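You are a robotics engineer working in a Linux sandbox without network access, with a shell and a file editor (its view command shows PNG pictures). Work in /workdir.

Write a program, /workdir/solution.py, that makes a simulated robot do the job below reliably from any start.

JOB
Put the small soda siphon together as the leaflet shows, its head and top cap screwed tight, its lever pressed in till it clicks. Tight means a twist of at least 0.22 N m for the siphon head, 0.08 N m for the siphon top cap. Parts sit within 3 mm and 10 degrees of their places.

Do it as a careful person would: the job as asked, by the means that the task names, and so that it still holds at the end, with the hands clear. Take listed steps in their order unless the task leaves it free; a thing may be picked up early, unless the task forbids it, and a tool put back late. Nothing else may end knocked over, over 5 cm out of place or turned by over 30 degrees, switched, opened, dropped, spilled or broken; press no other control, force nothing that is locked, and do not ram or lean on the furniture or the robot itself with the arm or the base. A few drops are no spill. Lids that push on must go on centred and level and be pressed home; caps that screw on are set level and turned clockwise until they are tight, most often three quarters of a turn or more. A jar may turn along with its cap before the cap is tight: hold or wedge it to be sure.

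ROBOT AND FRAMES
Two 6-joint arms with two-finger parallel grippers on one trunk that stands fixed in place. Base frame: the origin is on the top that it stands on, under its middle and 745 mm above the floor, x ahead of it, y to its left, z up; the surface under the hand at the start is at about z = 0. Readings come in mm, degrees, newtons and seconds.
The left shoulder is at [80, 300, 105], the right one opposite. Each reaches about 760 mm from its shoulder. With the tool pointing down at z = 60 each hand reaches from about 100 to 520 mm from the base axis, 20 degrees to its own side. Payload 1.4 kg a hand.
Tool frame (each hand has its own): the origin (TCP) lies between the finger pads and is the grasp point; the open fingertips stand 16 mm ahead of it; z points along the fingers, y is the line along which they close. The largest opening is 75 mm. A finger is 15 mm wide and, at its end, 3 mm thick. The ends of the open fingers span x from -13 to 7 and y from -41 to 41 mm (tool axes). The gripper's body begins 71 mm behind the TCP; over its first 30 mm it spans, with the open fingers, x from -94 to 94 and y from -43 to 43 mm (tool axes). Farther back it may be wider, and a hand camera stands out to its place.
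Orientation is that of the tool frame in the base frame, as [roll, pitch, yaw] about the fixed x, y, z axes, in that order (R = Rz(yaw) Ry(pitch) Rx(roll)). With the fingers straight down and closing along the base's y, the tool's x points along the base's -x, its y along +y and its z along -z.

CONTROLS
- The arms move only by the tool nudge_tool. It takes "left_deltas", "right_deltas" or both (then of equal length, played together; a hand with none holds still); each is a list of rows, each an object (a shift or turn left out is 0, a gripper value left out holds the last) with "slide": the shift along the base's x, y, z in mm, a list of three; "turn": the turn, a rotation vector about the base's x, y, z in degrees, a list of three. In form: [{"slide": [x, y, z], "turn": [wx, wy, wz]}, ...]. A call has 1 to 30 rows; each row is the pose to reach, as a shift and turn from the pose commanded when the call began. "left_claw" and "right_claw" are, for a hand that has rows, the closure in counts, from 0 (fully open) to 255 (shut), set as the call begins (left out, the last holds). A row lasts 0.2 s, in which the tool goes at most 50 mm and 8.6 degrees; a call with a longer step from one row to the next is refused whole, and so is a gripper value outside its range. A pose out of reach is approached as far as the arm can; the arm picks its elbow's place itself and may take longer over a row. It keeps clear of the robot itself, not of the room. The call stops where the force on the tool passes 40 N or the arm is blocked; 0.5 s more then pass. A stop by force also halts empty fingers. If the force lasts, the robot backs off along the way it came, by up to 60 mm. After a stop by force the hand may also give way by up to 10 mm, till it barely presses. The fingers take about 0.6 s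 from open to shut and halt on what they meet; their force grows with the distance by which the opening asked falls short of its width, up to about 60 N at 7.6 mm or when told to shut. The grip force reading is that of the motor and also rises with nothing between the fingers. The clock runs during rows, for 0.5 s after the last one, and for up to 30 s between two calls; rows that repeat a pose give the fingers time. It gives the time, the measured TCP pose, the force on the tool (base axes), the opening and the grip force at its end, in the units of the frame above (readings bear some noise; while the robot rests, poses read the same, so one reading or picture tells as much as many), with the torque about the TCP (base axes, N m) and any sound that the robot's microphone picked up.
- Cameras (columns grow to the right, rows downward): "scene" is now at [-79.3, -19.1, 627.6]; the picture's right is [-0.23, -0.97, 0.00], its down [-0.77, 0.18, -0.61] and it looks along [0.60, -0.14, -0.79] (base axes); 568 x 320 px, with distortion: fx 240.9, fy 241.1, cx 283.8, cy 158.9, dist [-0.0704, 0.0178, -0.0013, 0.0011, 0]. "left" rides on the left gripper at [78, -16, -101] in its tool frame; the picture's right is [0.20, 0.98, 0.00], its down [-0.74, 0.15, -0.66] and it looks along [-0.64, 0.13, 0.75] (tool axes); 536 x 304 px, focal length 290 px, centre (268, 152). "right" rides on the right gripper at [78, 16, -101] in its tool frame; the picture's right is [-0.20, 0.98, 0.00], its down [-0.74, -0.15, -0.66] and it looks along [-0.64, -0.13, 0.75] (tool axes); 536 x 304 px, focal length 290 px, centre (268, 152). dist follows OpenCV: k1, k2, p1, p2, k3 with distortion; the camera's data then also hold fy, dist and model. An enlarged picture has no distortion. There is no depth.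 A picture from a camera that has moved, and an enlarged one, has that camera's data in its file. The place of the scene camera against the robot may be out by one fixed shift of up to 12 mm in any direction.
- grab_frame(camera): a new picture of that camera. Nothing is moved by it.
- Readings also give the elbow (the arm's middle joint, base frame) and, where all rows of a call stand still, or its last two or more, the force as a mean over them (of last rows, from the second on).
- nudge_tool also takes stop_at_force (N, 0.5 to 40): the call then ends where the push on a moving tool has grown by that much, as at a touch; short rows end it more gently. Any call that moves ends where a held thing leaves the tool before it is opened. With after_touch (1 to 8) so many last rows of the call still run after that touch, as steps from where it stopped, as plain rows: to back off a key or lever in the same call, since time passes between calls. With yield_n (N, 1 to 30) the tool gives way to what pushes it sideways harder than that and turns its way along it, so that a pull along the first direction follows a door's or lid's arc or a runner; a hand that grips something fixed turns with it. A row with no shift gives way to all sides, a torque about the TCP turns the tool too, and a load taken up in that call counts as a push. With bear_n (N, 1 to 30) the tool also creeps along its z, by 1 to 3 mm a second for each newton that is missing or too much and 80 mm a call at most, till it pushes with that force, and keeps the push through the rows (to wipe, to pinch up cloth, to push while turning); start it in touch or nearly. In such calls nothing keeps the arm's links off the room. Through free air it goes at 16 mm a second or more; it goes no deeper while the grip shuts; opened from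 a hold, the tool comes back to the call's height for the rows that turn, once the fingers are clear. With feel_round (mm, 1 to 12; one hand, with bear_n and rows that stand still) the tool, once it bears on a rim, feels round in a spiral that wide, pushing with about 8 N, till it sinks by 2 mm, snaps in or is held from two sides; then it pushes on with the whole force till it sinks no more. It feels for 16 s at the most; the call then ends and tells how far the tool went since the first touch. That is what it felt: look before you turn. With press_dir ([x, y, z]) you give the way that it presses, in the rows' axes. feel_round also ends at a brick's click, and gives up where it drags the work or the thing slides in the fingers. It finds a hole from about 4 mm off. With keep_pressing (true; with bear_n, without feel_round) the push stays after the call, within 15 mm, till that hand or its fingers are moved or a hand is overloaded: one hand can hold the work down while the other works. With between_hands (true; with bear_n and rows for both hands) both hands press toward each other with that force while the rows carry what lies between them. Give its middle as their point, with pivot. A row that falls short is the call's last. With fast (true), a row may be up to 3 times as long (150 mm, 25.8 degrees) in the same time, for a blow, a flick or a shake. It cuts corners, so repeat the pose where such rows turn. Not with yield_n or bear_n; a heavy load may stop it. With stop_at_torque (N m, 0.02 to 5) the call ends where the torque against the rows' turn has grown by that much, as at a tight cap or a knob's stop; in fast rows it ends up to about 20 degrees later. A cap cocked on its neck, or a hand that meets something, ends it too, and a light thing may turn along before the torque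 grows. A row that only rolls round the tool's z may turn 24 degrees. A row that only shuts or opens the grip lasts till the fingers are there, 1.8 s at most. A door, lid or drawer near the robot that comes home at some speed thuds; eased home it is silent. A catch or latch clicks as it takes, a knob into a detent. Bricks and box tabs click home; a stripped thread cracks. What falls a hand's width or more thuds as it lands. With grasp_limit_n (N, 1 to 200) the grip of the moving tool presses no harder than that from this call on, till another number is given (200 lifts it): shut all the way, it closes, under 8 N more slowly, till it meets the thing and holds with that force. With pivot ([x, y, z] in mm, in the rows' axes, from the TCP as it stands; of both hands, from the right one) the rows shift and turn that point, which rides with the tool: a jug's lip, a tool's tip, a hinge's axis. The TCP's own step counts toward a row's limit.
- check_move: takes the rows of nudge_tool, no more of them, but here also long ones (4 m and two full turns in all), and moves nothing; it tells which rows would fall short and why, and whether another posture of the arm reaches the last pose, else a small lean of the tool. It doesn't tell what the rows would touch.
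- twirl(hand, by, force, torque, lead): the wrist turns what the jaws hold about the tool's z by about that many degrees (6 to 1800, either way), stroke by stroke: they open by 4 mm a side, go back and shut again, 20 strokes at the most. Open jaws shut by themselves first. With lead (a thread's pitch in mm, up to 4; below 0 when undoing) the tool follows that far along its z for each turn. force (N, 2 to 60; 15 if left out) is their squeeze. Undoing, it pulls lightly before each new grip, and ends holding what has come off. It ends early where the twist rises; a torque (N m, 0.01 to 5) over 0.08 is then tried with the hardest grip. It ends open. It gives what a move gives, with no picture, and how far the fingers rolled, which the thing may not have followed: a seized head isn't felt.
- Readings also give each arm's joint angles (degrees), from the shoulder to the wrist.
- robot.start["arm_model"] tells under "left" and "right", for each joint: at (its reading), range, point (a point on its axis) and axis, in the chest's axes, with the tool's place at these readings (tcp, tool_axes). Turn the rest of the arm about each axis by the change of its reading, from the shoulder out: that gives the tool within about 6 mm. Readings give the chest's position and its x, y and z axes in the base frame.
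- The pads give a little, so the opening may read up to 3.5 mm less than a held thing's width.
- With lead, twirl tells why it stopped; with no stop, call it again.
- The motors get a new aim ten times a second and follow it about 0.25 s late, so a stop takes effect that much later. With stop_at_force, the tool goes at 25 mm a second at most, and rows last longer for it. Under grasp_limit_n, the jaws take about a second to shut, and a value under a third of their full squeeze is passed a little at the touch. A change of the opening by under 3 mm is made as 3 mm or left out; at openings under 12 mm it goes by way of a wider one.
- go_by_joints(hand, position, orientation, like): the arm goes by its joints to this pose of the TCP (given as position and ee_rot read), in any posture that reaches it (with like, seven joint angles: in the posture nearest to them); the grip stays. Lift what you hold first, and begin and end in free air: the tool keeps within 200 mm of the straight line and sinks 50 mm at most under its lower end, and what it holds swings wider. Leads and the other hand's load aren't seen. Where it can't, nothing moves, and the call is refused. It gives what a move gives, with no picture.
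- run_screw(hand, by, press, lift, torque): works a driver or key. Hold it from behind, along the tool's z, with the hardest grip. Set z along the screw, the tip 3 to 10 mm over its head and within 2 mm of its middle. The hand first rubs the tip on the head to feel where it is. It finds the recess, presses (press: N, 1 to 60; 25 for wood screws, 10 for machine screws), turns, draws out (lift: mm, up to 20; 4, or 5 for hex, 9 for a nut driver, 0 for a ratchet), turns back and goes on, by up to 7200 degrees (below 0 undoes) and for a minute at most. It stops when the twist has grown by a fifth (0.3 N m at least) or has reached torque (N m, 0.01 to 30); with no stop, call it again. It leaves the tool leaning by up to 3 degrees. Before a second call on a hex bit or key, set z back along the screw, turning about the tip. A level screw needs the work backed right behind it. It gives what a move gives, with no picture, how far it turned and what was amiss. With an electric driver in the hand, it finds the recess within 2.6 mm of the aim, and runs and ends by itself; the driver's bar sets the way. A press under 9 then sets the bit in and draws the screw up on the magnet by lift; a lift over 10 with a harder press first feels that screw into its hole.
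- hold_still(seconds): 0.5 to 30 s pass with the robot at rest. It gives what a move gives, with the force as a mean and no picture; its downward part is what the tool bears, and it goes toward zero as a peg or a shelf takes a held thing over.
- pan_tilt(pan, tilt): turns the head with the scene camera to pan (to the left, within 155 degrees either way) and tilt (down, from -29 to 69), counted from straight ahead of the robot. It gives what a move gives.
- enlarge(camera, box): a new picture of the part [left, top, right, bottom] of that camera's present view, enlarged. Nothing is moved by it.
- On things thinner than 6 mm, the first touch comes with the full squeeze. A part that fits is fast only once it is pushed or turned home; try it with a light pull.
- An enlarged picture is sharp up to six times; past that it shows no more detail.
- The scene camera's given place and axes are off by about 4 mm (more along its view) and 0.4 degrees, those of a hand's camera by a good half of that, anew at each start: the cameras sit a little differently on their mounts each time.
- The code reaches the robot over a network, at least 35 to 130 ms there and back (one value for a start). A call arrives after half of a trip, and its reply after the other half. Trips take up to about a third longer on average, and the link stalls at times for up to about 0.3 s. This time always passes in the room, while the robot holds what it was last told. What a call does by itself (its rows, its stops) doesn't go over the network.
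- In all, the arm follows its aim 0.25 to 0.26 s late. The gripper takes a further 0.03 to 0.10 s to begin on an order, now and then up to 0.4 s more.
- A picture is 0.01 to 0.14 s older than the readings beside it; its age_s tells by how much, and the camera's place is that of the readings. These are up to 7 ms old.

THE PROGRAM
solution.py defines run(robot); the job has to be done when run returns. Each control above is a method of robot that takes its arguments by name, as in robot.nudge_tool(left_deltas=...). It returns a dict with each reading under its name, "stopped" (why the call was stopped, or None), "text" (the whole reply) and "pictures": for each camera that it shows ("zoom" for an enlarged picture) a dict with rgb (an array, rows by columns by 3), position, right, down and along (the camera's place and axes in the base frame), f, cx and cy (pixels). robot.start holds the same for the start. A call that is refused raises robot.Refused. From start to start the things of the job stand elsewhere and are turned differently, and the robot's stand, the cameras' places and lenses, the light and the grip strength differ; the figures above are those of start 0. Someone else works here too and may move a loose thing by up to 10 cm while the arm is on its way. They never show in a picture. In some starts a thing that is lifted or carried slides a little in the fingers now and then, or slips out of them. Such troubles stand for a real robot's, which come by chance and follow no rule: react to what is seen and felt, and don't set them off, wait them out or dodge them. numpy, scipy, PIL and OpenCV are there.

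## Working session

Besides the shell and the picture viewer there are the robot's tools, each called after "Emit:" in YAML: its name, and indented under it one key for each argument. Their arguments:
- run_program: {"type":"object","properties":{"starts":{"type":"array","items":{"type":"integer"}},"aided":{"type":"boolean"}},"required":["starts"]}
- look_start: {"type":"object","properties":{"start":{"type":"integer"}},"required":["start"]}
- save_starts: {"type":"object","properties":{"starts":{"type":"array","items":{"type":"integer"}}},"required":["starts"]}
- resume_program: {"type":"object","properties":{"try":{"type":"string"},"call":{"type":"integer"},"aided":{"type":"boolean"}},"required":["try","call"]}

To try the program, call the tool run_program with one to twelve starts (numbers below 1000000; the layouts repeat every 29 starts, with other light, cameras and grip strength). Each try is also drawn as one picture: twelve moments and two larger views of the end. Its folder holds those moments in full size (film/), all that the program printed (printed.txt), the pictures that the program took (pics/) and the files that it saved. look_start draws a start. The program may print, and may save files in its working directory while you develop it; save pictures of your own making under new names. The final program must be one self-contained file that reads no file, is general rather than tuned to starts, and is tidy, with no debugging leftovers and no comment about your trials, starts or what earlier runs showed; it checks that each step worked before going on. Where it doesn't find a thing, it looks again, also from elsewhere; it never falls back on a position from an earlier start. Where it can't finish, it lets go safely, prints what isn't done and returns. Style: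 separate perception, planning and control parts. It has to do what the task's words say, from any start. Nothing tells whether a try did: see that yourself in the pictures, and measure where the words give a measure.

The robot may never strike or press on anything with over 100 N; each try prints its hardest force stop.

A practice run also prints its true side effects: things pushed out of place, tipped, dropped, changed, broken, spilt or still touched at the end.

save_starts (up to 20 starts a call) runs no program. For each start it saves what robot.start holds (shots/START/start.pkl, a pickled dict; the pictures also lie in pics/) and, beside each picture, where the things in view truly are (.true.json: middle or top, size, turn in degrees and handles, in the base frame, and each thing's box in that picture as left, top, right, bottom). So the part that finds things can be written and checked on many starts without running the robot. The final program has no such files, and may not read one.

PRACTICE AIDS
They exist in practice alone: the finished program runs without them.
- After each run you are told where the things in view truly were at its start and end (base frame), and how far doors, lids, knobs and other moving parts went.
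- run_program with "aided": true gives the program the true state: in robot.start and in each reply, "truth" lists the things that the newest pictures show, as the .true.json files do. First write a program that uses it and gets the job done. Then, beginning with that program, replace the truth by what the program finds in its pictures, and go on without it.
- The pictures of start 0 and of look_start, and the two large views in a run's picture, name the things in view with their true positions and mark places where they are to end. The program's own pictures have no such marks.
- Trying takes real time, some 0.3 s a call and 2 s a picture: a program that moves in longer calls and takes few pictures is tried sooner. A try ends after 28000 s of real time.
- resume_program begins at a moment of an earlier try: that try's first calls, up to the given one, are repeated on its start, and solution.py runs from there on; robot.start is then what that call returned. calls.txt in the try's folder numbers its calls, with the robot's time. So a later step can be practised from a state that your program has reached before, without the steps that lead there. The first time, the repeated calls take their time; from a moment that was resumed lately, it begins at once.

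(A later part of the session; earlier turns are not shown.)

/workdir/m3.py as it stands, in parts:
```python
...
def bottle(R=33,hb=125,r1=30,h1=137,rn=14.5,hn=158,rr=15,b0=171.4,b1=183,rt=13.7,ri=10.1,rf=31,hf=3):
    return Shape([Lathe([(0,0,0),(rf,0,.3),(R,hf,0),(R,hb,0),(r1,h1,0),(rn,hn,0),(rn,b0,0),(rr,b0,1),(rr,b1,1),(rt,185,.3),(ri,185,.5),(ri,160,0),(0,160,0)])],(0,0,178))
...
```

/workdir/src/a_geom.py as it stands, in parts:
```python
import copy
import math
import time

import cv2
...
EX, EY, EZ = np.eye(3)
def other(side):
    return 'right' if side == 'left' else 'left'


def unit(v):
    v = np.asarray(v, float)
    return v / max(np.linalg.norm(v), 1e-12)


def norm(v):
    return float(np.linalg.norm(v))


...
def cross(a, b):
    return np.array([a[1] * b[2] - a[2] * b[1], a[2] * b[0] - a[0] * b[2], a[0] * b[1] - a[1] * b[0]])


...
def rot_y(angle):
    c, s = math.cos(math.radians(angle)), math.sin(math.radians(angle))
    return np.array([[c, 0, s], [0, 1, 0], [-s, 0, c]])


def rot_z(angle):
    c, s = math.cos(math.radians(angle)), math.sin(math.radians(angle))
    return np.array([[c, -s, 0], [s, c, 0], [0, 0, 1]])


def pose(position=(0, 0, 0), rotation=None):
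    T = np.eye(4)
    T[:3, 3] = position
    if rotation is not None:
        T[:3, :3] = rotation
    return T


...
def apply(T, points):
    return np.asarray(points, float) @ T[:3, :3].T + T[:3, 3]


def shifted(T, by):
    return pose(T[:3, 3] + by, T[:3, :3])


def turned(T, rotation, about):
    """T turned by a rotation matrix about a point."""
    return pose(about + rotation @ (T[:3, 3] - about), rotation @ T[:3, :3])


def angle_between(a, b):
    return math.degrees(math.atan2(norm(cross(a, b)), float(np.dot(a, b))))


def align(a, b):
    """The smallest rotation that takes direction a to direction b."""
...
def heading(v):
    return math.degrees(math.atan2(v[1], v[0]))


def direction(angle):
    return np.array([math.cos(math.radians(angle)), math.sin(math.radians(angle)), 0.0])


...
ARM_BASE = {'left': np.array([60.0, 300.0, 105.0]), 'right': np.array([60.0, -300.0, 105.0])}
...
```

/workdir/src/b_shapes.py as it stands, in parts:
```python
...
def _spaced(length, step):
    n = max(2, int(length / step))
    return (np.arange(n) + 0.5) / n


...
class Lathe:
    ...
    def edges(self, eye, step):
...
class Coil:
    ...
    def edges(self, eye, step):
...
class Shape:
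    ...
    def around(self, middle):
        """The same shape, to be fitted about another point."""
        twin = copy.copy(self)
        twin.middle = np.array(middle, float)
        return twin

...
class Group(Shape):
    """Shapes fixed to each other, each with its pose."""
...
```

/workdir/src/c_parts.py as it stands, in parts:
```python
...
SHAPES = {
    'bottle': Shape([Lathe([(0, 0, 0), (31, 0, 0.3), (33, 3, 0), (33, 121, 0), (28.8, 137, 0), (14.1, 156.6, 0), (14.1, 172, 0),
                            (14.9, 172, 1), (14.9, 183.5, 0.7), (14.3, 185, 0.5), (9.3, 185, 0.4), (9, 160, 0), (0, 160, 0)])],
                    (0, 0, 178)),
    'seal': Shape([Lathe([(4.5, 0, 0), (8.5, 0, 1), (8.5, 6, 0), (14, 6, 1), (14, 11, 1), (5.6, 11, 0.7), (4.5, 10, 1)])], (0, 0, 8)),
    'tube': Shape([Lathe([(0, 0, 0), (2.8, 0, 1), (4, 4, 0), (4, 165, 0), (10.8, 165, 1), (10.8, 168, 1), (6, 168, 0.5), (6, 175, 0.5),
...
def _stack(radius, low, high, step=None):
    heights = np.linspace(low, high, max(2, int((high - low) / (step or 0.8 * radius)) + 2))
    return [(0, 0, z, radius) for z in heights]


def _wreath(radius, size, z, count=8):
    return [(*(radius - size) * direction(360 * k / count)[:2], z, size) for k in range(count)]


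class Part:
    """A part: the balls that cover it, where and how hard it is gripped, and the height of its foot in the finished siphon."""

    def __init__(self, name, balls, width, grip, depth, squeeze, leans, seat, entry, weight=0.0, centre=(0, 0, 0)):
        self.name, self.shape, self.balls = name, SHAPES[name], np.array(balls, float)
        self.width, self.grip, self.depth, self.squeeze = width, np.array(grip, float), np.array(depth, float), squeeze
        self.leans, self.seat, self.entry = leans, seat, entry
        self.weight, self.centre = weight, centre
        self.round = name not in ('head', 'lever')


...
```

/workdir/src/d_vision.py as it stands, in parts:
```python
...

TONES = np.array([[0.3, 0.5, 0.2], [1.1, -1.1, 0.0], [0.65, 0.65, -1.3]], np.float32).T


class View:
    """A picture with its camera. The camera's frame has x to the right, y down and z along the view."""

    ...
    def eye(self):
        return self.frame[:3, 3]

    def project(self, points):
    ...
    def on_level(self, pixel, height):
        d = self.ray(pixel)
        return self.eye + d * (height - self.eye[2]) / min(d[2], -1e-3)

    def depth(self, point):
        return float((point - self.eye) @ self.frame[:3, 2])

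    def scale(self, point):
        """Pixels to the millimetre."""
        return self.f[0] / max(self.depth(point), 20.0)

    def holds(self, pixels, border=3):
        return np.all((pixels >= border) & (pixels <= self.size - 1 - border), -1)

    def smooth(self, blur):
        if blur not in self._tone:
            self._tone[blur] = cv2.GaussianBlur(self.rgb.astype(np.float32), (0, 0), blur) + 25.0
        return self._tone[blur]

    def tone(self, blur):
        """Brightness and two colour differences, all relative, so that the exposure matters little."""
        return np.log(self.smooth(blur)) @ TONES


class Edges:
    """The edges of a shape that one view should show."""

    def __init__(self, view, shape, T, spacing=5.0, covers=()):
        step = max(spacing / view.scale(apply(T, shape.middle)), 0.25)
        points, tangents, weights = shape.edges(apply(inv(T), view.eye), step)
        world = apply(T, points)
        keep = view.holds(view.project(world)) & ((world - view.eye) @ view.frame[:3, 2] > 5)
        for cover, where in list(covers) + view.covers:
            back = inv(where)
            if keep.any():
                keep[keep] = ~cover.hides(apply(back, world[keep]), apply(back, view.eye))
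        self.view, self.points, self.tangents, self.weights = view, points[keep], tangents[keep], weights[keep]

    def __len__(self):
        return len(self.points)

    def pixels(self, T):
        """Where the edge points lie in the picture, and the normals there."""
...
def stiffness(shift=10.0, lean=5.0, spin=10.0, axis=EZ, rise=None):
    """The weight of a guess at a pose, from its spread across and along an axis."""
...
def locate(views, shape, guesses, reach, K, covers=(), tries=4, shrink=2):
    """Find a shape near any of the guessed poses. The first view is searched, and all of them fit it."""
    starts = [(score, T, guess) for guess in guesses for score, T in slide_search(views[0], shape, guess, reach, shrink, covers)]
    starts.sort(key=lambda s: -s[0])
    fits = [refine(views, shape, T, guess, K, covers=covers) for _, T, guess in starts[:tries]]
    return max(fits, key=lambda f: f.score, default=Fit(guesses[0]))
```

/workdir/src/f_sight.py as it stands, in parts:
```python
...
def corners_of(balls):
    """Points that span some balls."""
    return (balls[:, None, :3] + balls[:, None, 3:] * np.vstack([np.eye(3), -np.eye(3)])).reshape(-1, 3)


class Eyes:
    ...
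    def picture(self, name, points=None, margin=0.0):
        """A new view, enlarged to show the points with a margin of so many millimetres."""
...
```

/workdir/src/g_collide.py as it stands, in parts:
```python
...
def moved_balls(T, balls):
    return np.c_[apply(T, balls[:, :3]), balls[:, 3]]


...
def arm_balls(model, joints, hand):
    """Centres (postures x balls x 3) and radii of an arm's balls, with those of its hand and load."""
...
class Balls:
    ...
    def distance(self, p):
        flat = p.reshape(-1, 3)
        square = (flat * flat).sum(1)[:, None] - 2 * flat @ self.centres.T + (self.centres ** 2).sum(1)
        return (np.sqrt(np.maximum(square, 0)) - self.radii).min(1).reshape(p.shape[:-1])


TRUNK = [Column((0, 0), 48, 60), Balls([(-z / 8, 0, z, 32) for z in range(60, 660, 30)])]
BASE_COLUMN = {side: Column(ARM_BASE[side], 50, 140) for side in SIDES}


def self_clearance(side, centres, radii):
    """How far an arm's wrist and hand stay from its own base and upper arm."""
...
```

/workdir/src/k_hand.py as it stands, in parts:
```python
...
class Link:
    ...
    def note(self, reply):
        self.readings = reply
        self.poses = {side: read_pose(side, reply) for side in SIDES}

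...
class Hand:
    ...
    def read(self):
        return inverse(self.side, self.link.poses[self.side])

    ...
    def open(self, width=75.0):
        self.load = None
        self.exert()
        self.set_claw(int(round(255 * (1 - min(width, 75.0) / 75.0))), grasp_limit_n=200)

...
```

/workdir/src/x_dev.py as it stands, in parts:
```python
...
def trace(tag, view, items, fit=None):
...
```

```bash
cd /workdir; python3 - <<'EOF'
s=open('src/c_parts.py').read()
s=s[:s.index('class Part:')]
s+='''def _rest(height, tilt=0.0, roll=0.0):
    return pose((0, 0, height), rot_y(tilt) @ rot_z(roll))


class Body:
    """How a thing looks and lies: the balls that cover it, its tint against the table, its area in view and its resting poses."""

    def __init__(self, name, balls, tint, area, rests, centre):
        self.name, self.shape, self.balls = name, SHAPES[name], np.array(balls, float)
        self.tint, self.area, self.rests, self.centre = np.array(tint), area, rests, np.array(centre, float)
        self.round = name not in ('head', 'lever')
        self.radius = float(np.max(np.linalg.norm(self.balls[:, :3] - self.centre, axis=1) + self.balls[:, 3]))


BODIES = {body.name: body for body in [
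    Body('bottle', _stack(34, 30, 118, 15) + _wreath(34, 12, 11) + [(0, 0, 140, 22)] + _stack(15.5, 160, 172) + _wreath(15.5, 6, 180, 6),
         tint=(-1.0, 0.14), area=8000, rests=[_rest(0)], centre=(0, 0, 80)),
    Body('stand', _wreath(40, 7, 6, 16) + _wreath(28, 9, 6) + _wreath(21, 10, 22, 6) + _wreath(21, 10, 42, 6),
         tint=(0.42, 0.07), area=4500, rests=[_rest(0)], centre=(0, 0, 18)),
    Body('tube', _stack(4.5, 4.5, 160, 8) + [(0, 0, 167, 11)],
         tint=(-0.17, 0), area=1500, rests=[_rest(12), _rest(3.8, 87.6)], centre=(0, 0, 100)),
    Body('head', _wreath(20.5, 9, 8) + _wreath(20.5, 9, 23) + _stack(13.5, 36, 47) + _wreath(13.5, 5, 55, 6)
         + [(26, 0, 26.5, 5), (35, 0, 27.5, 5), (44, 0, 28, 5), (49, 0, 22, 5), (55, 0, 15, 5.5)],
         tint=(-0.25, 0), area=2000, centre=(3, 0, 25),
         rests=[_rest(26.5, 103.6, 69), _rest(26.5, 103.6, -69), _rest(20, 89.5, 73), _rest(20, 89.5, -73), _rest(0), _rest(59, 180)]),
    Body('cap', _wreath(17.3, 8, 7.5) + _wreath(17.3, 8, 18) + [(0, 0, 17, 11)],
         tint=(0.8, -0.44), area=1200, rests=[_rest(0), _rest(17, 90), _rest(28, 180)], centre=(0, 0, 14)),
    Body('lever', _wreath(7.2, 3, 2.5, 5) + [(11, 0, 2.5, 3.5), (17, 0, 2.5, 3.5)] + [(x, 0, 6.5, 7.5) for x in (26, 35, 44, 54)],
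         tint=(0.8, -0.44), area=750, centre=(31, 0, 6),
         rests=[_rest(0), _rest(6.9, 90, 90), _rest(6.9, 90, -90), _rest(6.7, 173.6, 180)]),
    Body('seal', _wreath(14, 4, 7.5) + [(0, 0, 5.5, 5.5)],
         tint=(0.77, -0.21), area=550, rests=[_rest(0), _rest(14, 90), _rest(11, 180)], centre=(0, 0, 7)),
    Body('plunger', [(0, 0, 6.5, 7.5)] + _stack(3, 15, 35, 5),
         tint=(0.97, 0.3), area=300, rests=[_rest(0), _rest(7, 90), _rest(9, 100)], centre=(0, 0, 13)),
    Body('spring', [(0, 0, 6, 6.8), (0, 0, 10, 6.8)],
         tint=(-0.2, 0), area=170, rests=[_rest(0), _rest(6, 90)], centre=(0, 0, 7.5)),
]}


class Part:
    """How a part is handled. Its grip point meets the tool's point depth; heights are those of its foot on the standing bottle."""

    def __init__(self, name, width, grip, depth, squeeze, leans, seat=0.0, entry=0.0, release=0.0, weight=0.0):
        self.name, self.body = name, BODIES[name]
        self.width, self.grip, self.depth = width, np.array(grip, float), np.array(depth, float)
        self.squeeze, self.leans, self.weight = squeeze, leans, weight
        self.seat, self.entry, self.release = seat, entry, release


PARTS = {part.name: part for part in [
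    Part('bottle', 66, (0, 0, 106), (-1, 0, 5), squeeze=50, leans=(60, 68, 76), weight=3.8),
    Part('seal', 28, (0, 0, 9.2), (2, 0, 12.5), squeeze=15, leans=(26, 32, 38), seat=179, entry=185, release=181.5),
    Part('tube', 12, (0, 0, 173.5), (2.5, 0, 10.5), squeeze=25, leans=(60, 66, 72), seat=25, entry=190, release=27),
    Part('head', 26, (0, 0, 49), (-1, 0, 8), squeeze=45, leans=(40, 50, 60), seat=172.5, entry=201, release=181, weight=0.7),
    Part('plunger', 5.1, (0, 0, 33.5), (1, 0, 10.5), squeeze=20, leans=(36, 41, 47), seat=205, entry=231.5, release=209),
    Part('lever', 13.2, (30, 0, 8), (1, 0, 12), squeeze=45, leans=(36, 41, 47), seat=218, entry=243, release=221),
    Part('spring', 12, (0, 0, 12), (1.5, 0, 11.5), squeeze=12, leans=(36, 41, 47), seat=223, entry=243, release=227),
    Part('cap', 34, (0, 0, 17), (-1, 0, 7), squeeze=30, leans=(38, 44, 52), seat=224, entry=243, release=228.5),
]}
ORDER = ('seal', 'tube', 'head', 'plunger', 'lever', 'spring', 'cap')
'''
open('src/c_parts.py','w').write(s)

s=open('src/d_vision.py').read()
s=s.replace('''        return np.log(self.smooth(blur)) @ TONES
''','''        return np.log(self.smooth(blur)) @ TONES

    def tints(self, blur):
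        """How warm and how green each pixel is."""
        return np.log(self.smooth(blur) - 15) @ TINTS

    def sample(self, picture, points):
        """A picture's values, in this view, at some points."""
        pixels = self.project(points).astype(np.float32)
        values = cv2.remap(picture, pixels if pixels.ndim == 3 else pixels[None], None, cv2.INTER_LINEAR)
        return values if pixels.ndim == 3 else values[0]

    def shadow(self, balls, grow):
        """The pixels that some balls cover, grown by so many millimetres."""
        mask = np.zeros(self.size[::-1], np.uint8)
        for ball in balls:
            if self.depth(ball[:3]) > ball[3] and angle_between(ball[:3] - self.eye, self.frame[:3, 2]) < 62:
                rim = self.project(ball[:3] + (ball[3] + grow) * CIRCLE @ align(EZ, ball[:3] - self.eye).T)
                cv2.fillConvexPoly(mask, np.round(rim).astype(np.int32), 1)
        return mask > 0
''').replace('''np.float32).T

''','''np.float32).T
TINTS = np.array([[1, 0, -1], [-0.5, 1, -0.5]], np.float32).T
CIRCLE = np.array([direction(angle) for angle in range(0, 360, 30)])

''',1)
open('src/d_vision.py','w').write(s)
EOF
cat > src/f_scene.py <<'EOF'


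# =====================================================================================
# Perception: what is known of the table and the things on it
# =====================================================================================

def disc(radius):
    return cv2.getStructuringElement(cv2.MORPH_ELLIPSE, (2 * radius + 1, 2 * radius + 1))


class Ground:
    """A map of the table. What is neither bare top nor beyond an open edge counts as clutter of some height."""

    CELL, CORNER, SIZE = 5.0, np.array([-300.0, -900.0]), (290, 370)
    CLUTTER_HEIGHT = 300.0

    def __init__(self):
        cells = np.stack(np.meshgrid(*map(np.arange, self.SIZE), indexing='ij'), -1)
        self.points = np.dstack([self.CORNER + self.CELL * cells, np.zeros(self.SIZE)])
        self.ahead = (np.abs(self.points[..., 0] - 270) < 130) & (np.abs(self.points[..., 1]) < 200)
        self.bare = np.zeros(self.SIZE, bool)
        self.top, self.inset, self.room, self.walls = None, None, None, []

    def lookup(self, grid, points):
        cells = np.moveaxis((np.asarray(points)[..., :2] - self.CORNER) / self.CELL, -1, 0)
        return ndimage.map_coordinates(grid, cells.reshape(2, -1), order=1, mode='nearest').reshape(cells.shape[1:])

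    def distance(self, p):
        return np.maximum(self.lookup(self.room, p), p[..., 2] - self.CLUTTER_HEIGHT)

    def _signed(self, mask):
        return self.CELL * (ndimage.distance_transform_edt(mask) - ndimage.distance_transform_edt(~mask))

    def learn(self, view):
        """Add the bare top that a wide view shows, and find the table's edges."""
        seen = view.holds(view.project(self.points))
        warmth = view.sample(view.tints(0.8), self.points)[..., 0]
        warm = seen & (warmth > np.median(warmth[seen & self.ahead]) - 0.12)
        labels, _ = ndimage.label(cv2.morphologyEx(warm.astype(np.uint8), cv2.MORPH_OPEN, disc(3)))
        self.bare |= labels == 1 + np.argmax(np.bincount(labels[self.ahead], minlength=2)[1:])
        closed = cv2.morphologyEx(self.bare.astype(np.uint8), cv2.MORPH_CLOSE, disc(10))
        self.top = self.bare | (cv2.erode(closed, disc(5)) > 0)
        self.inset = self._signed(self.top)
        free = self.top | (self.points[..., 0] < 40)
        for base in ARM_BASE.values():
            free |= np.linalg.norm(self.points[..., :2] - base[:2], axis=2) < 120
        self.walls = []
        for plane, shade in self._edges(np.where(seen, view.sample(view.tone(0.8), self.points)[..., 0], np.nan)):
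            if shade < -0.22:
                self.walls.append(plane)
            else:
                free |= self.points @ plane[:3] + plane[3] < 25
        self.room = self._signed(free)

    def _edges(self, brightness):
        """The table's long straight edges as planes that face inward, each with the shade beyond it, which shows a wall."""
        hull = cv2.approxPolyDP(cv2.convexHull(np.argwhere(self.bare).astype(np.int32)), 2.5, True)[:, 0]
        corners = np.c_[self.CORNER + self.CELL * hull, np.zeros(len(hull))]
        for a, b in zip(corners, np.roll(corners, 1, 0)):
            inward = unit(cross(EZ, b - a))
            inward *= np.sign(inward @ (corners.mean(0) - a))
            points = a + _spaced(norm(b - a), 10)[:, None] * (b - a)
            points = points[self.lookup(self.bare.astype(float), points + 20 * inward) > 0.5]
            shade = self.lookup(brightness, points - 15 * inward) - self.lookup(brightness, points - 70 * inward)
            if np.isfinite(shade).sum() >= 28:
                yield np.append(inward, -inward @ a), np.nanmedian(shade)


class Thing:
    """A thing as last seen: its pose T on the table, or in_hand in the tool's frame, and how far off that may be."""

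    def __init__(self, body):
        self.body, self.name, self.shape, self.part = body, body.name, body.shape, PARTS.get(body.name)
        self.T = self.in_hand = self.landmark = self.scene_ray = None
        self.doubt = 0.0
        self.tumbled = False

    @property
    def standing(self):
        return self.T[2, 2] > 0.98

    @property
    def centre(self):
        return apply(self.T, self.body.centre)

    def place(self, T, doubt):
        self.T, self.doubt, self.scene_ray = T, doubt, None

    def lose(self):
        self.T = self.landmark = self.scene_ray = None
        self.shape = self.body.shape


def settled(body, T):
    """T laid on the table in the nearest of the body's resting poses."""
    if body.round:
        rest = min(body.rests, key=lambda rest: abs(rest[2, 2] - T[2, 2]))
        up = rest[2, :3] if abs(rest[2, 2]) > 0.99 else rot_z(heading(T[2, :3]) - heading(rest[2, :3])) @ rest[2, :3]
    else:
        rest = max(body.rests, key=lambda rest: rest[2, :3] @ T[2, :3])
        up = rest[2, :3]
    centre = apply(T, body.centre)
    return shifted(turned(T, align(T[:3, :3] @ up, EZ), centre), EZ * (apply(rest, body.centre) - centre)[2])


class World:
    """The table, the things, and the parts that have been fitted, each with its pose on the bottle."""

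    def __init__(self):
        self.ground = Ground()
        self.things = {name: Thing(body) for name, body in BODIES.items()}
        self.bottle = self.things['bottle']
        self.fitted = {}

    def loose(self):
        return [thing for thing in self.things.values() if thing.T is not None and thing.name not in self.fitted]

    def members(self):
        return {'bottle': np.eye(4), **self.fitted}

    def siphon_shape(self):
        shown = {name: T for name, T in self.members().items() if 'head' not in self.fitted or name not in ('seal', 'tube')}
        top = max(T[2, 3] + BODIES[name].balls[:, 2].max() for name, T in shown.items() if name != 'plunger')
        return Group([(SHAPES[name], T) for name, T in shown.items()], (0, 0, top - 3))

    def own_balls(self, thing):
        """The balls that cover a thing, in its own frame. The bottle has those of its parts, too."""
        if thing is self.bottle:
            return np.vstack([moved_balls(T, BODIES[name].balls) for name, T in self.members().items()])
        return thing.body.balls

    def balls_of(self, thing):
        return moved_balls(thing.T, self.own_balls(thing))
EOF
cat > src/f_survey.py <<'EOF'


# =====================================================================================
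# Perception: searching the table for things
# =====================================================================================

BASE_PLATES = [(x, side * y, 0, 16) for side in (-1, 1) for x in (28, 60, 92) for y in range(210, 400, 22)]
ROBOT_BALLS = np.array(BASE_PLATES + [(0, 0, z, 52) for z in (0, 40)] + [(-z / 8, 0, z, 32) for z in range(60, 420, 30)]
                       + [(*base[:2], z, 52) for base in ARM_BASE.values() for z in (20, 60, 100)], float)


def likeness(tints, tint):
    """Which tints, taken against the table's, are of a thing's kind."""
    along, across = (tints @ axis / (tint @ tint) for axis in (tint, np.array([-tint[1], tint[0]])))
    return (along > 0.5) & (along < 2.2) & (np.abs(across) < 0.14 * along + 0.04 / norm(tint))


class Survey:
    """Finds things by their colour, and makes sure of them by their shape."""

    def __init__(self, eyes):
        self.eyes, self.world, self.ground = eyes, eyes.world, eyes.world.ground

    def against_table(self, view):
        """A view's tints, less those of the bare table round about."""
        tints, points = view.tints(0.6 if view.dist is not None else 1.0), self.ground.points[self.ground.bare]
        points = points[view.holds(view.project(points)) & ((points - view.eye) @ view.frame[:3, 2] > 50)]
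        if len(points) < 20:
            return tints * 0
        tints = tints - np.median(view.sample(tints, points[::1 + len(points) // 5000]), 0)
        bare = (np.linalg.norm(tints, axis=2) < 0.11).astype(np.float32)
        weight = cv2.blur(bare, (61, 61)) + 0.02
        return tints - cv2.blur(tints * bare[..., None], (61, 61)) / weight[..., None]

    def in_the_way(self, thing):
        """The balls of the robot and of the other things."""
        others = [self.world.balls_of(other) for other in self.world.loose() if other is not thing]
        return np.vstack([ROBOT_BALLS] + [hand.arm_balls() for hand in self.eyes.hands.values()] + others)

    def spots(self, view, thing):
        """The pixels at the middles of the patches that could be a thing, the likeliest first."""
        body, tints = thing.body, self.against_table(view)
        mask = likeness(tints, body.tint)
        if norm(body.tint) < 0.3:
            mask &= ~view.shadow(self.in_the_way(thing), 5.0)
            mask &= ~ndimage.binary_dilation(np.linalg.norm(tints, axis=2) > 0.5, iterations=2)
        else:
            mask &= ~view.shadow(np.vstack([np.zeros((0, 4))] + [self.world.balls_of(other) for other in self.world.loose()
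                                                                 if other is not thing and other.body.tint @ body.tint > 0]), 2.0)
        count, _, stats, middles = cv2.connectedComponentsWithStats(cv2.morphologyEx(mask.astype(np.uint8), cv2.MORPH_CLOSE, disc(1)))
        found = []
        for pixels, middle in zip(stats[1:, cv2.CC_STAT_AREA], middles[1:]):
            point = view.on_level(middle, min(body.centre[2], body.area / 100))
            share = pixels / view.scale(point) ** 2 / body.area
            if pixels >= 3 and 0.2 < share < 3.5 and self.ground.lookup(self.ground.inset, point) > 4:
                found.append((abs(math.log(share)), middle))
        return [middle for _, middle in sorted(found, key=lambda spot: spot[0])[:4]]

    def examine(self, camera, thing, guesses, reach):
        """Fit a thing near any of some guessed poses, in an enlarged view. Its merit is that of its edges and of its colour."""
        body = thing.body
        shape = self.world.siphon_shape().around(body.centre) if thing is self.world.bottle else body.shape.around(body.centre)
        balls = self.world.own_balls(thing)
        view = self.eyes.picture(camera, np.vstack([corners_of(moved_balls(T, balls)) for T in guesses]), reach)
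        screen = Balls(self.in_the_way(thing))
        view.covers = [(screen, np.eye(4))]
        fit = locate([view], shape, guesses, reach, stiffness(reach, 1.5, 15, rise=1.0), tries=min(8, 2 * len(guesses)))
        inner = apply(fit.T, body.balls[:, :3])
        inner = inner[~screen.hides(inner, view.eye)]
        coloured = likeness(view.sample(self.against_table(view), inner), body.tint).mean() if len(inner) else 0.0
        trace(f'examine {thing.name} c{coloured:.2f}', view, [(shape, fit.T)], fit)
        return fit.score * min(1.0, 0.3 + coloured) * min(1.0, fit.count / 20), fit.T

    @staticmethod
    def guesses(view, body, pixel, rests):
        found = []
        for rest in rests:
            centre = view.on_level(pixel, apply(rest, body.centre)[2])
            for yaw in (0,) if body.round and abs(rest[2, 2]) > 0.99 else range(0, 360, 15):
                T = pose(rotation=rot_z(yaw)) @ rest
                found.append(shifted(T, centre - apply(T, body.centre)))
        return found

    def search(self, camera, view, thing):
        """Look for a thing in a view. Tells whether it was found."""
        body, stand, trials = thing.body, self.world.things['stand'], []
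        if thing.name == 'tube':
            trials = [[stand.T @ body.rests[0]]] if stand.T is not None and not thing.tumbled else []
            rests = body.rests[1:]
        else:
            rests = body.rests if thing.tumbled else body.rests[:4 if thing.name == 'head' else 1]
        trials += [self.guesses(view, body, pixel, rests) for pixel in self.spots(view, thing)]
        best, needed = (0.0, None), 0.25 if thing.name in ('tube', 'spring') else 0.4
        for guesses in trials:
            best = max(best, self.examine(camera, thing, guesses, 8 + body.radius / 5), key=lambda result: result[0])
            if best[0] > needed + 0.2:
                break
        if best[0] > needed:
            self.eyes.note(thing, settled(body, best[1]), camera, view)
        return best[0] > needed

    def find(self, camera, things, closely=False):
        """Search a camera's whole view for some things, and if asked its enlarged parts, too. Gives those still missing."""
        view = self.eyes.picture(camera)
        if camera == 'scene':
            self.ground.learn(view)
        things = [thing for thing in things if not self.search(camera, view, thing)]
        for x, y in itertools.product((130, 430), (0, 330, -330)) if closely else ():
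            if things:
                view = self.eyes.picture(camera, [(x + 170 * a, y + 180 * b, 0) for a in (-1, 1) for b in (-1, 1)])
                things = [thing for thing in things if not self.search(camera, view, thing)]
        return things

    def vanished(self):
        """The things whose places the scene camera shows to be bare now."""
        view = self.eyes.picture('scene')
        tints, gone = self.against_table(view), []
        for thing in self.world.loose():
            points = apply(thing.T, thing.body.balls[:, :3])
            clear = view.holds(view.project(points)) & ~Balls(self.in_the_way(thing) + (0, 0, 0, 8)).hides(points, view.eye)
            if thing.name != 'tube' and clear.mean() > 0.6:
                near = ndimage.binary_dilation(likeness(tints * 1.4, thing.body.tint) | likeness(tints, thing.body.tint), iterations=2)
                if view.sample(near.astype(np.float32), points[clear]).mean() < 0.4:
                    gone.append(thing)
        return gone
EOF
python3 - <<'EOF'
import re
s=open('/workdir/src/g_collide.py').read()
s=s.replace('''        return (np.sqrt(np.maximum(square, 0)) - self.radii).min(1).reshape(p.shape[:-1])
''','''        return (np.sqrt(np.maximum(square, 0)) - self.radii).min(1).reshape(p.shape[:-1])

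    def hides(self, points, eye):
        lengths = np.linalg.norm(points - eye, axis=1)[:, None]
        along = (points - eye) / lengths @ (self.centres - eye).T
        beside = ((self.centres - eye) ** 2).sum(1) - along ** 2
        return np.any((beside < self.radii ** 2) & (along > self.radii) & (along < lengths - self.radii), 1)
''')
open('/workdir/src/g_collide.py','w').write(s)
s=open('/workdir/src/a_geom.py').read().replace('import copy\nimport math\nimport time\n','import copy\nimport itertools\nimport math\n')
open('/workdir/src/a_geom.py','w').write(s)
EOF
```

```text
(no output)
```

```bash
cd /workdir; for r in 020 021 022 029 032 033 034; do f=$(ls -d runs/${r}*)/solution.py; echo "== $r"; sed -n '/^def run(robot)/,$p' $f | cut -c1-260; done
```

```text
== 020
def run(robot):
    m,M=restore(robot,'018','c'); w=m.world; b=w.bottle; h=M.hand; o=m.partner(h); P=b.T[:3,3]+EZ*185
    h.line(M.tool(178),speed=3); h.exert(-1.5,M.thing.in_hand[:3,3]); h.line(M.tool(M.foot[2]),speed=5); state(h,'down'); print('   foot',M.foot)
    c=(h.pose@M.thing.in_hand)[:3,3]; T0=h.pose
    sp=m.planner.space(h,hand_balls(h.side,34),('bottle','head'),other_arm=False); sp.obstacles.append((Column(c,35,135),0))
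    a,z=m.planner.sector(h,T0,c,sp); print('sector',a,z,heading(T0[:3,2]))
    G=grasp_pose(M.part,heading(T0[:3,2]),45); T1=pose(c)@G
    a1,z1=m.planner.sector(h,T1,c,sp); print('sector45',a1,z1)
    busy=m.planner.arm_obstacle(h,np.array([h.joints_for(turned(T0,rot_z(t),c)) for t in range(0,z-1,-15)]+[h.joints_for(turned(T1,rot_z(t),c)) for t in range(a1-15,z1,-15)]))
    hold(m,o,busy); tz(m,'head'); snap(m,o.side,P,24)
    sp.obstacles.append((m.planner.arm_obstacle(o),4)); a,z=m.planner.sector(h,T0,c,sp); print('sector',a,z,m.planner.sector(h,T1,c,sp))
    checkpoint(m,'e',(M,c,T0,T1))
    for t in range(0,z,-15):
        print(arc(h,T0,c,t,max(t-15,z),turn=3)); state(h,f'turn {max(t-15,z)} {spin_of(h,T0):.1f}'); print('   foot',M.foot); tz(m,'head')
    snap(m,o.side,P,24)
    checkpoint(m,'f',(M,c,T0,T1))
== 021
def run(robot):
    m,(M,c,T0,T1)=restore(robot,'020','f'); w=m.world; b=w.bottle; h=M.hand; o=m.partner(h); P=b.T[:3,3]+EZ*185
    H=h.pose@M.thing.in_hand; c=H[:3,3]-M.bias*0; c[2]=181
    h.relax(); h.open(45); tz(m,'head')
    b.T[:2,3]=c[:2]; b.landmark=None; w.fitted['head']=inv(b.T)@pose(c,rot_z(heading(H[:3,0])))
    h.line(backed(h.pose,25))
    def tool(yaw): return pose(b.T[:3,3]+EZ*w.fitted['head'][2,3])@grasp_pose(M.part,yaw,45)
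    y0=heading(T1[:3,2])
    h.line(backed(tool(y0-50),20),speed=15); m.eyes.sight(h,b,6); h.line(tool(y0-50))
    now=y0-50; done=False
    for k in range(9):
        c=b.T[:3,3]; arc(h,tool(now),c,0,y0+55-now,turn=7); m.eyes.sight(h,b,4); now=y0+55
        h.reach(tool(now)); print('close',h.close(40)); T=h.pose; c=apply(T,M.part.depth); h.exert(-1.5,M.part.depth)
        if k>=2: checkpoint(m,f'g{k}',(M,y0))
        for t in range(0,-110,-22):
            print(arc(h,T,c,t,t-22,pitch=2.5,turn=3)); state(h,f'turn {t-22} {spin_of(h,T):.1f}')
            if spin_of(h,T)-(t-22)>3: done=True; break
        tz(m,'head')
        if done: break
        now+=spin_of(h,T); w.fitted['head']=pose((0,0,spin_of(h,T)/360*2.5),rot_z(spin_of(h,T)))@w.fitted['head']
        h.relax(); h.open(40)
    h.relax(); h.open(40); snap(m,o.side,P,24); tz(m,'head')
    checkpoint(m,'h',(M,y0))
== 022
def run(robot):
    m,(M,y0)=restore(robot,'021','h'); w=m.world; b=w.bottle; h=M.hand; o=m.partner(h); P=b.T[:3,3]+EZ*185
    w.fitted['head'][2,3]=173
    def tool(yaw): return pose(b.T[:3,3]+EZ*w.fitted['head'][2,3])@grasp_pose(M.part,yaw,45)
    now=y0-55; done=False
    for k in range(9,17):
        c=b.T[:3,3]; arc(h,tool(now),c,0,y0+55-now,turn=7); now=y0+55
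        h.reach(tool(now)); print('close',h.close(50)); T=h.pose; c=apply(T,M.part.depth); h.exert(-1.5,M.part.depth)
        checkpoint(m,f'g{k}',(M,y0))
        for t in range(0,-110,-11):
            arc(h,T,c,t,t-11,pitch=3,turn=3); state(h,f'turn {t-11} {spin_of(h,T):.1f}')
            if spin_of(h,T)-(t-11)>3.5: done=True; break
        tz(m,'head')
        if done: break
        now+=spin_of(h,T); w.fitted['head']=pose((0,0,spin_of(h,T)/360*3),rot_z(spin_of(h,T)))@w.fitted['head']
        h.relax(); h.open(40)
    h.relax(); h.open(40); snap(m,o.side,P,24); tz(m,'head')
    checkpoint(m,'h',(M,y0))
== 029
def run(robot):
    m,M=restore(robot,'027','m'); w=m.world; b=w.bottle; h=M.hand; o=m.partner(h); P=b.T[:3,3]+EZ*229
    h.line(M.tool(265)); T0=M.tool(265); out={}
    steps=[(0,0,-1.5)]*6+[(0,0,1.5)]*3+[(.5,0,0)]*3+[(0,.5,0)]*3+[(-.5,0,0)]*3+[(0,-.5,0)]*3+[(0,0,1.5)]*3
    for amp,hold_ in ((0,1),(.2,2),(.3,2),(.45,2),(.3,1),(.6,1)):
        at=np.zeros(3); E=[]; Q=[]
        for s in [(0,0,0)]*2+steps:
            at=at+s; q=h.joints_for(shifted(T0,at)); d=amp*np.array([.6,1,1,1,1,1])
            h.send([q+d]*hold_+[q-d]*hold_+[q+.7*d]*hold_+[q-.5*d]*hold_+[q] if amp else [q,q])
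            E.append(-h.miss(shifted(T0,at),M.thing.in_hand[:3,3])); Q.append(np.r_[q,h.read])
        E=np.array(E[2:]); Q=np.array(Q[2:]); out[amp,hold_]=(E,Q); print(amp,hold_,'mean',E.mean(0),'sd',E.std(0),'step sd',np.diff(E,axis=0).std(0),'joint',(Q[:,:6]-Q[:,6:]).mean(0),(Q[:,:6]-Q[:,6:]).std(0))
    pickle.dump(out,open('dither.pkl','wb'))
== 032
def run(robot):
    m,M=restore(robot,'031','o'); w=m.world; b=w.bottle; h=M.hand; o=m.partner(h); P=b.T[:3,3]+EZ*225
    w.fitted['lever']=w.fitted['head']@pose((0,0,45.5),rot_z(180)); print(m.eyes.sight(h,b,5))
    w.things['spring'].place(pose((324,-139,0)),4)
    h=m.pick(w.things['spring'],b.T[:3,3]); M=present(m,h)
    lower(m,M,[236,231,227]); tz(m,'spring'); let_go(m,M); 
    checkpoint(m,'p')
    h=m.pick(w.things['cap'],b.T[:3,3]); M=present(m,h)
    checkpoint(m,'q',M)
    for z in (240,236,232,229,226,223):
        lower(m,M,[z]); tz(m,'cap')
    checkpoint(m,'r',M)
== 033
def run(robot):
    m,M=restore(robot,'031','o'); w=m.world; b=w.bottle; h=M.hand; o=m.partner(h); P=b.T[:3,3]+EZ*225
    w.fitted['lever']=w.fitted['head']@pose((0,0,45.5),rot_z(180)); print(m.eyes.sight(h,b,5))
    w.things['spring'].place(pose((324,-139,0)),4)
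    h=m.pick(w.things['spring'],b.T[:3,3]); M=present(m,h)
    lower(m,M,[236,231,227]); tz(m,'spring'); let_go(m,M); 
    checkpoint(m,'p')
    h=m.pick(w.things['cap'],b.T[:3,3]); M=present(m,h)
    checkpoint(m,'q',M)
    for z in (240,236,232,229,226,223):
        lower(m,M,[z]); tz(m,'cap')
        if h.lag[2]>5: break
    checkpoint(m,'r',M)
== 034
def run(robot):
    m,M=restore(robot,'033','r'); w=m.world; b=w.bottle; h=M.hand; o=m.partner(h); part=M.part
    part.grip[2]=18
    def tool(yaw,z): return pose(b.T[:3,3]+EZ*z-M.bias*(1,1,0))@grasp_pose(part,yaw,45)
    sp=m.planner.space(h,h.balls(50),('bottle',),other_arm=False); c=b.T[:3,3]; y0=heading(h.pose[:3,2])
    hi,lo=m.planner.sector(h,h.pose,c,sp); print('sector',y0,hi,lo)
    busy=m.planner.arm_obstacle(h,np.array([h.joints_for(turned(h.pose,rot_z(a),c)) for a in range(hi,lo-1,-15)]))
    keep=b.T; hold(m,o,busy)
    checkpoint(m,'s',M)
    z=229; now=y0; done=0
    for k in range(12):
        T=h.pose; c=apply(T,part.depth); h.exert(-2,part.depth)
        span=int((now-(y0+lo+4))/11)*11
        for t in range(0,-span,-11):
            arc(h,T,c,t,t-11,pitch=2,turn=3); state(h,f'turn {t-11} {spin_of(h,T):.1f}')
            if spin_of(h,T)-(t-11)>2 or h.torque[2]>.25: tz(m,'cap')
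        tz(m,'cap'); now+=spin_of(h,T); z+=spin_of(h,T)/360*2
        h.relax(); h.open(48); tz(m,'cap')
        h.line(tool(now,z)); arc(h,tool(now,z),b.T[:3,3],0,y0+hi-4-now,turn=7); now=y0+hi-4
        h.reach(tool(now,z)); print('close',h.close(30))
        checkpoint(m,f't{k}',(M,y0,hi,lo,now,z))
```

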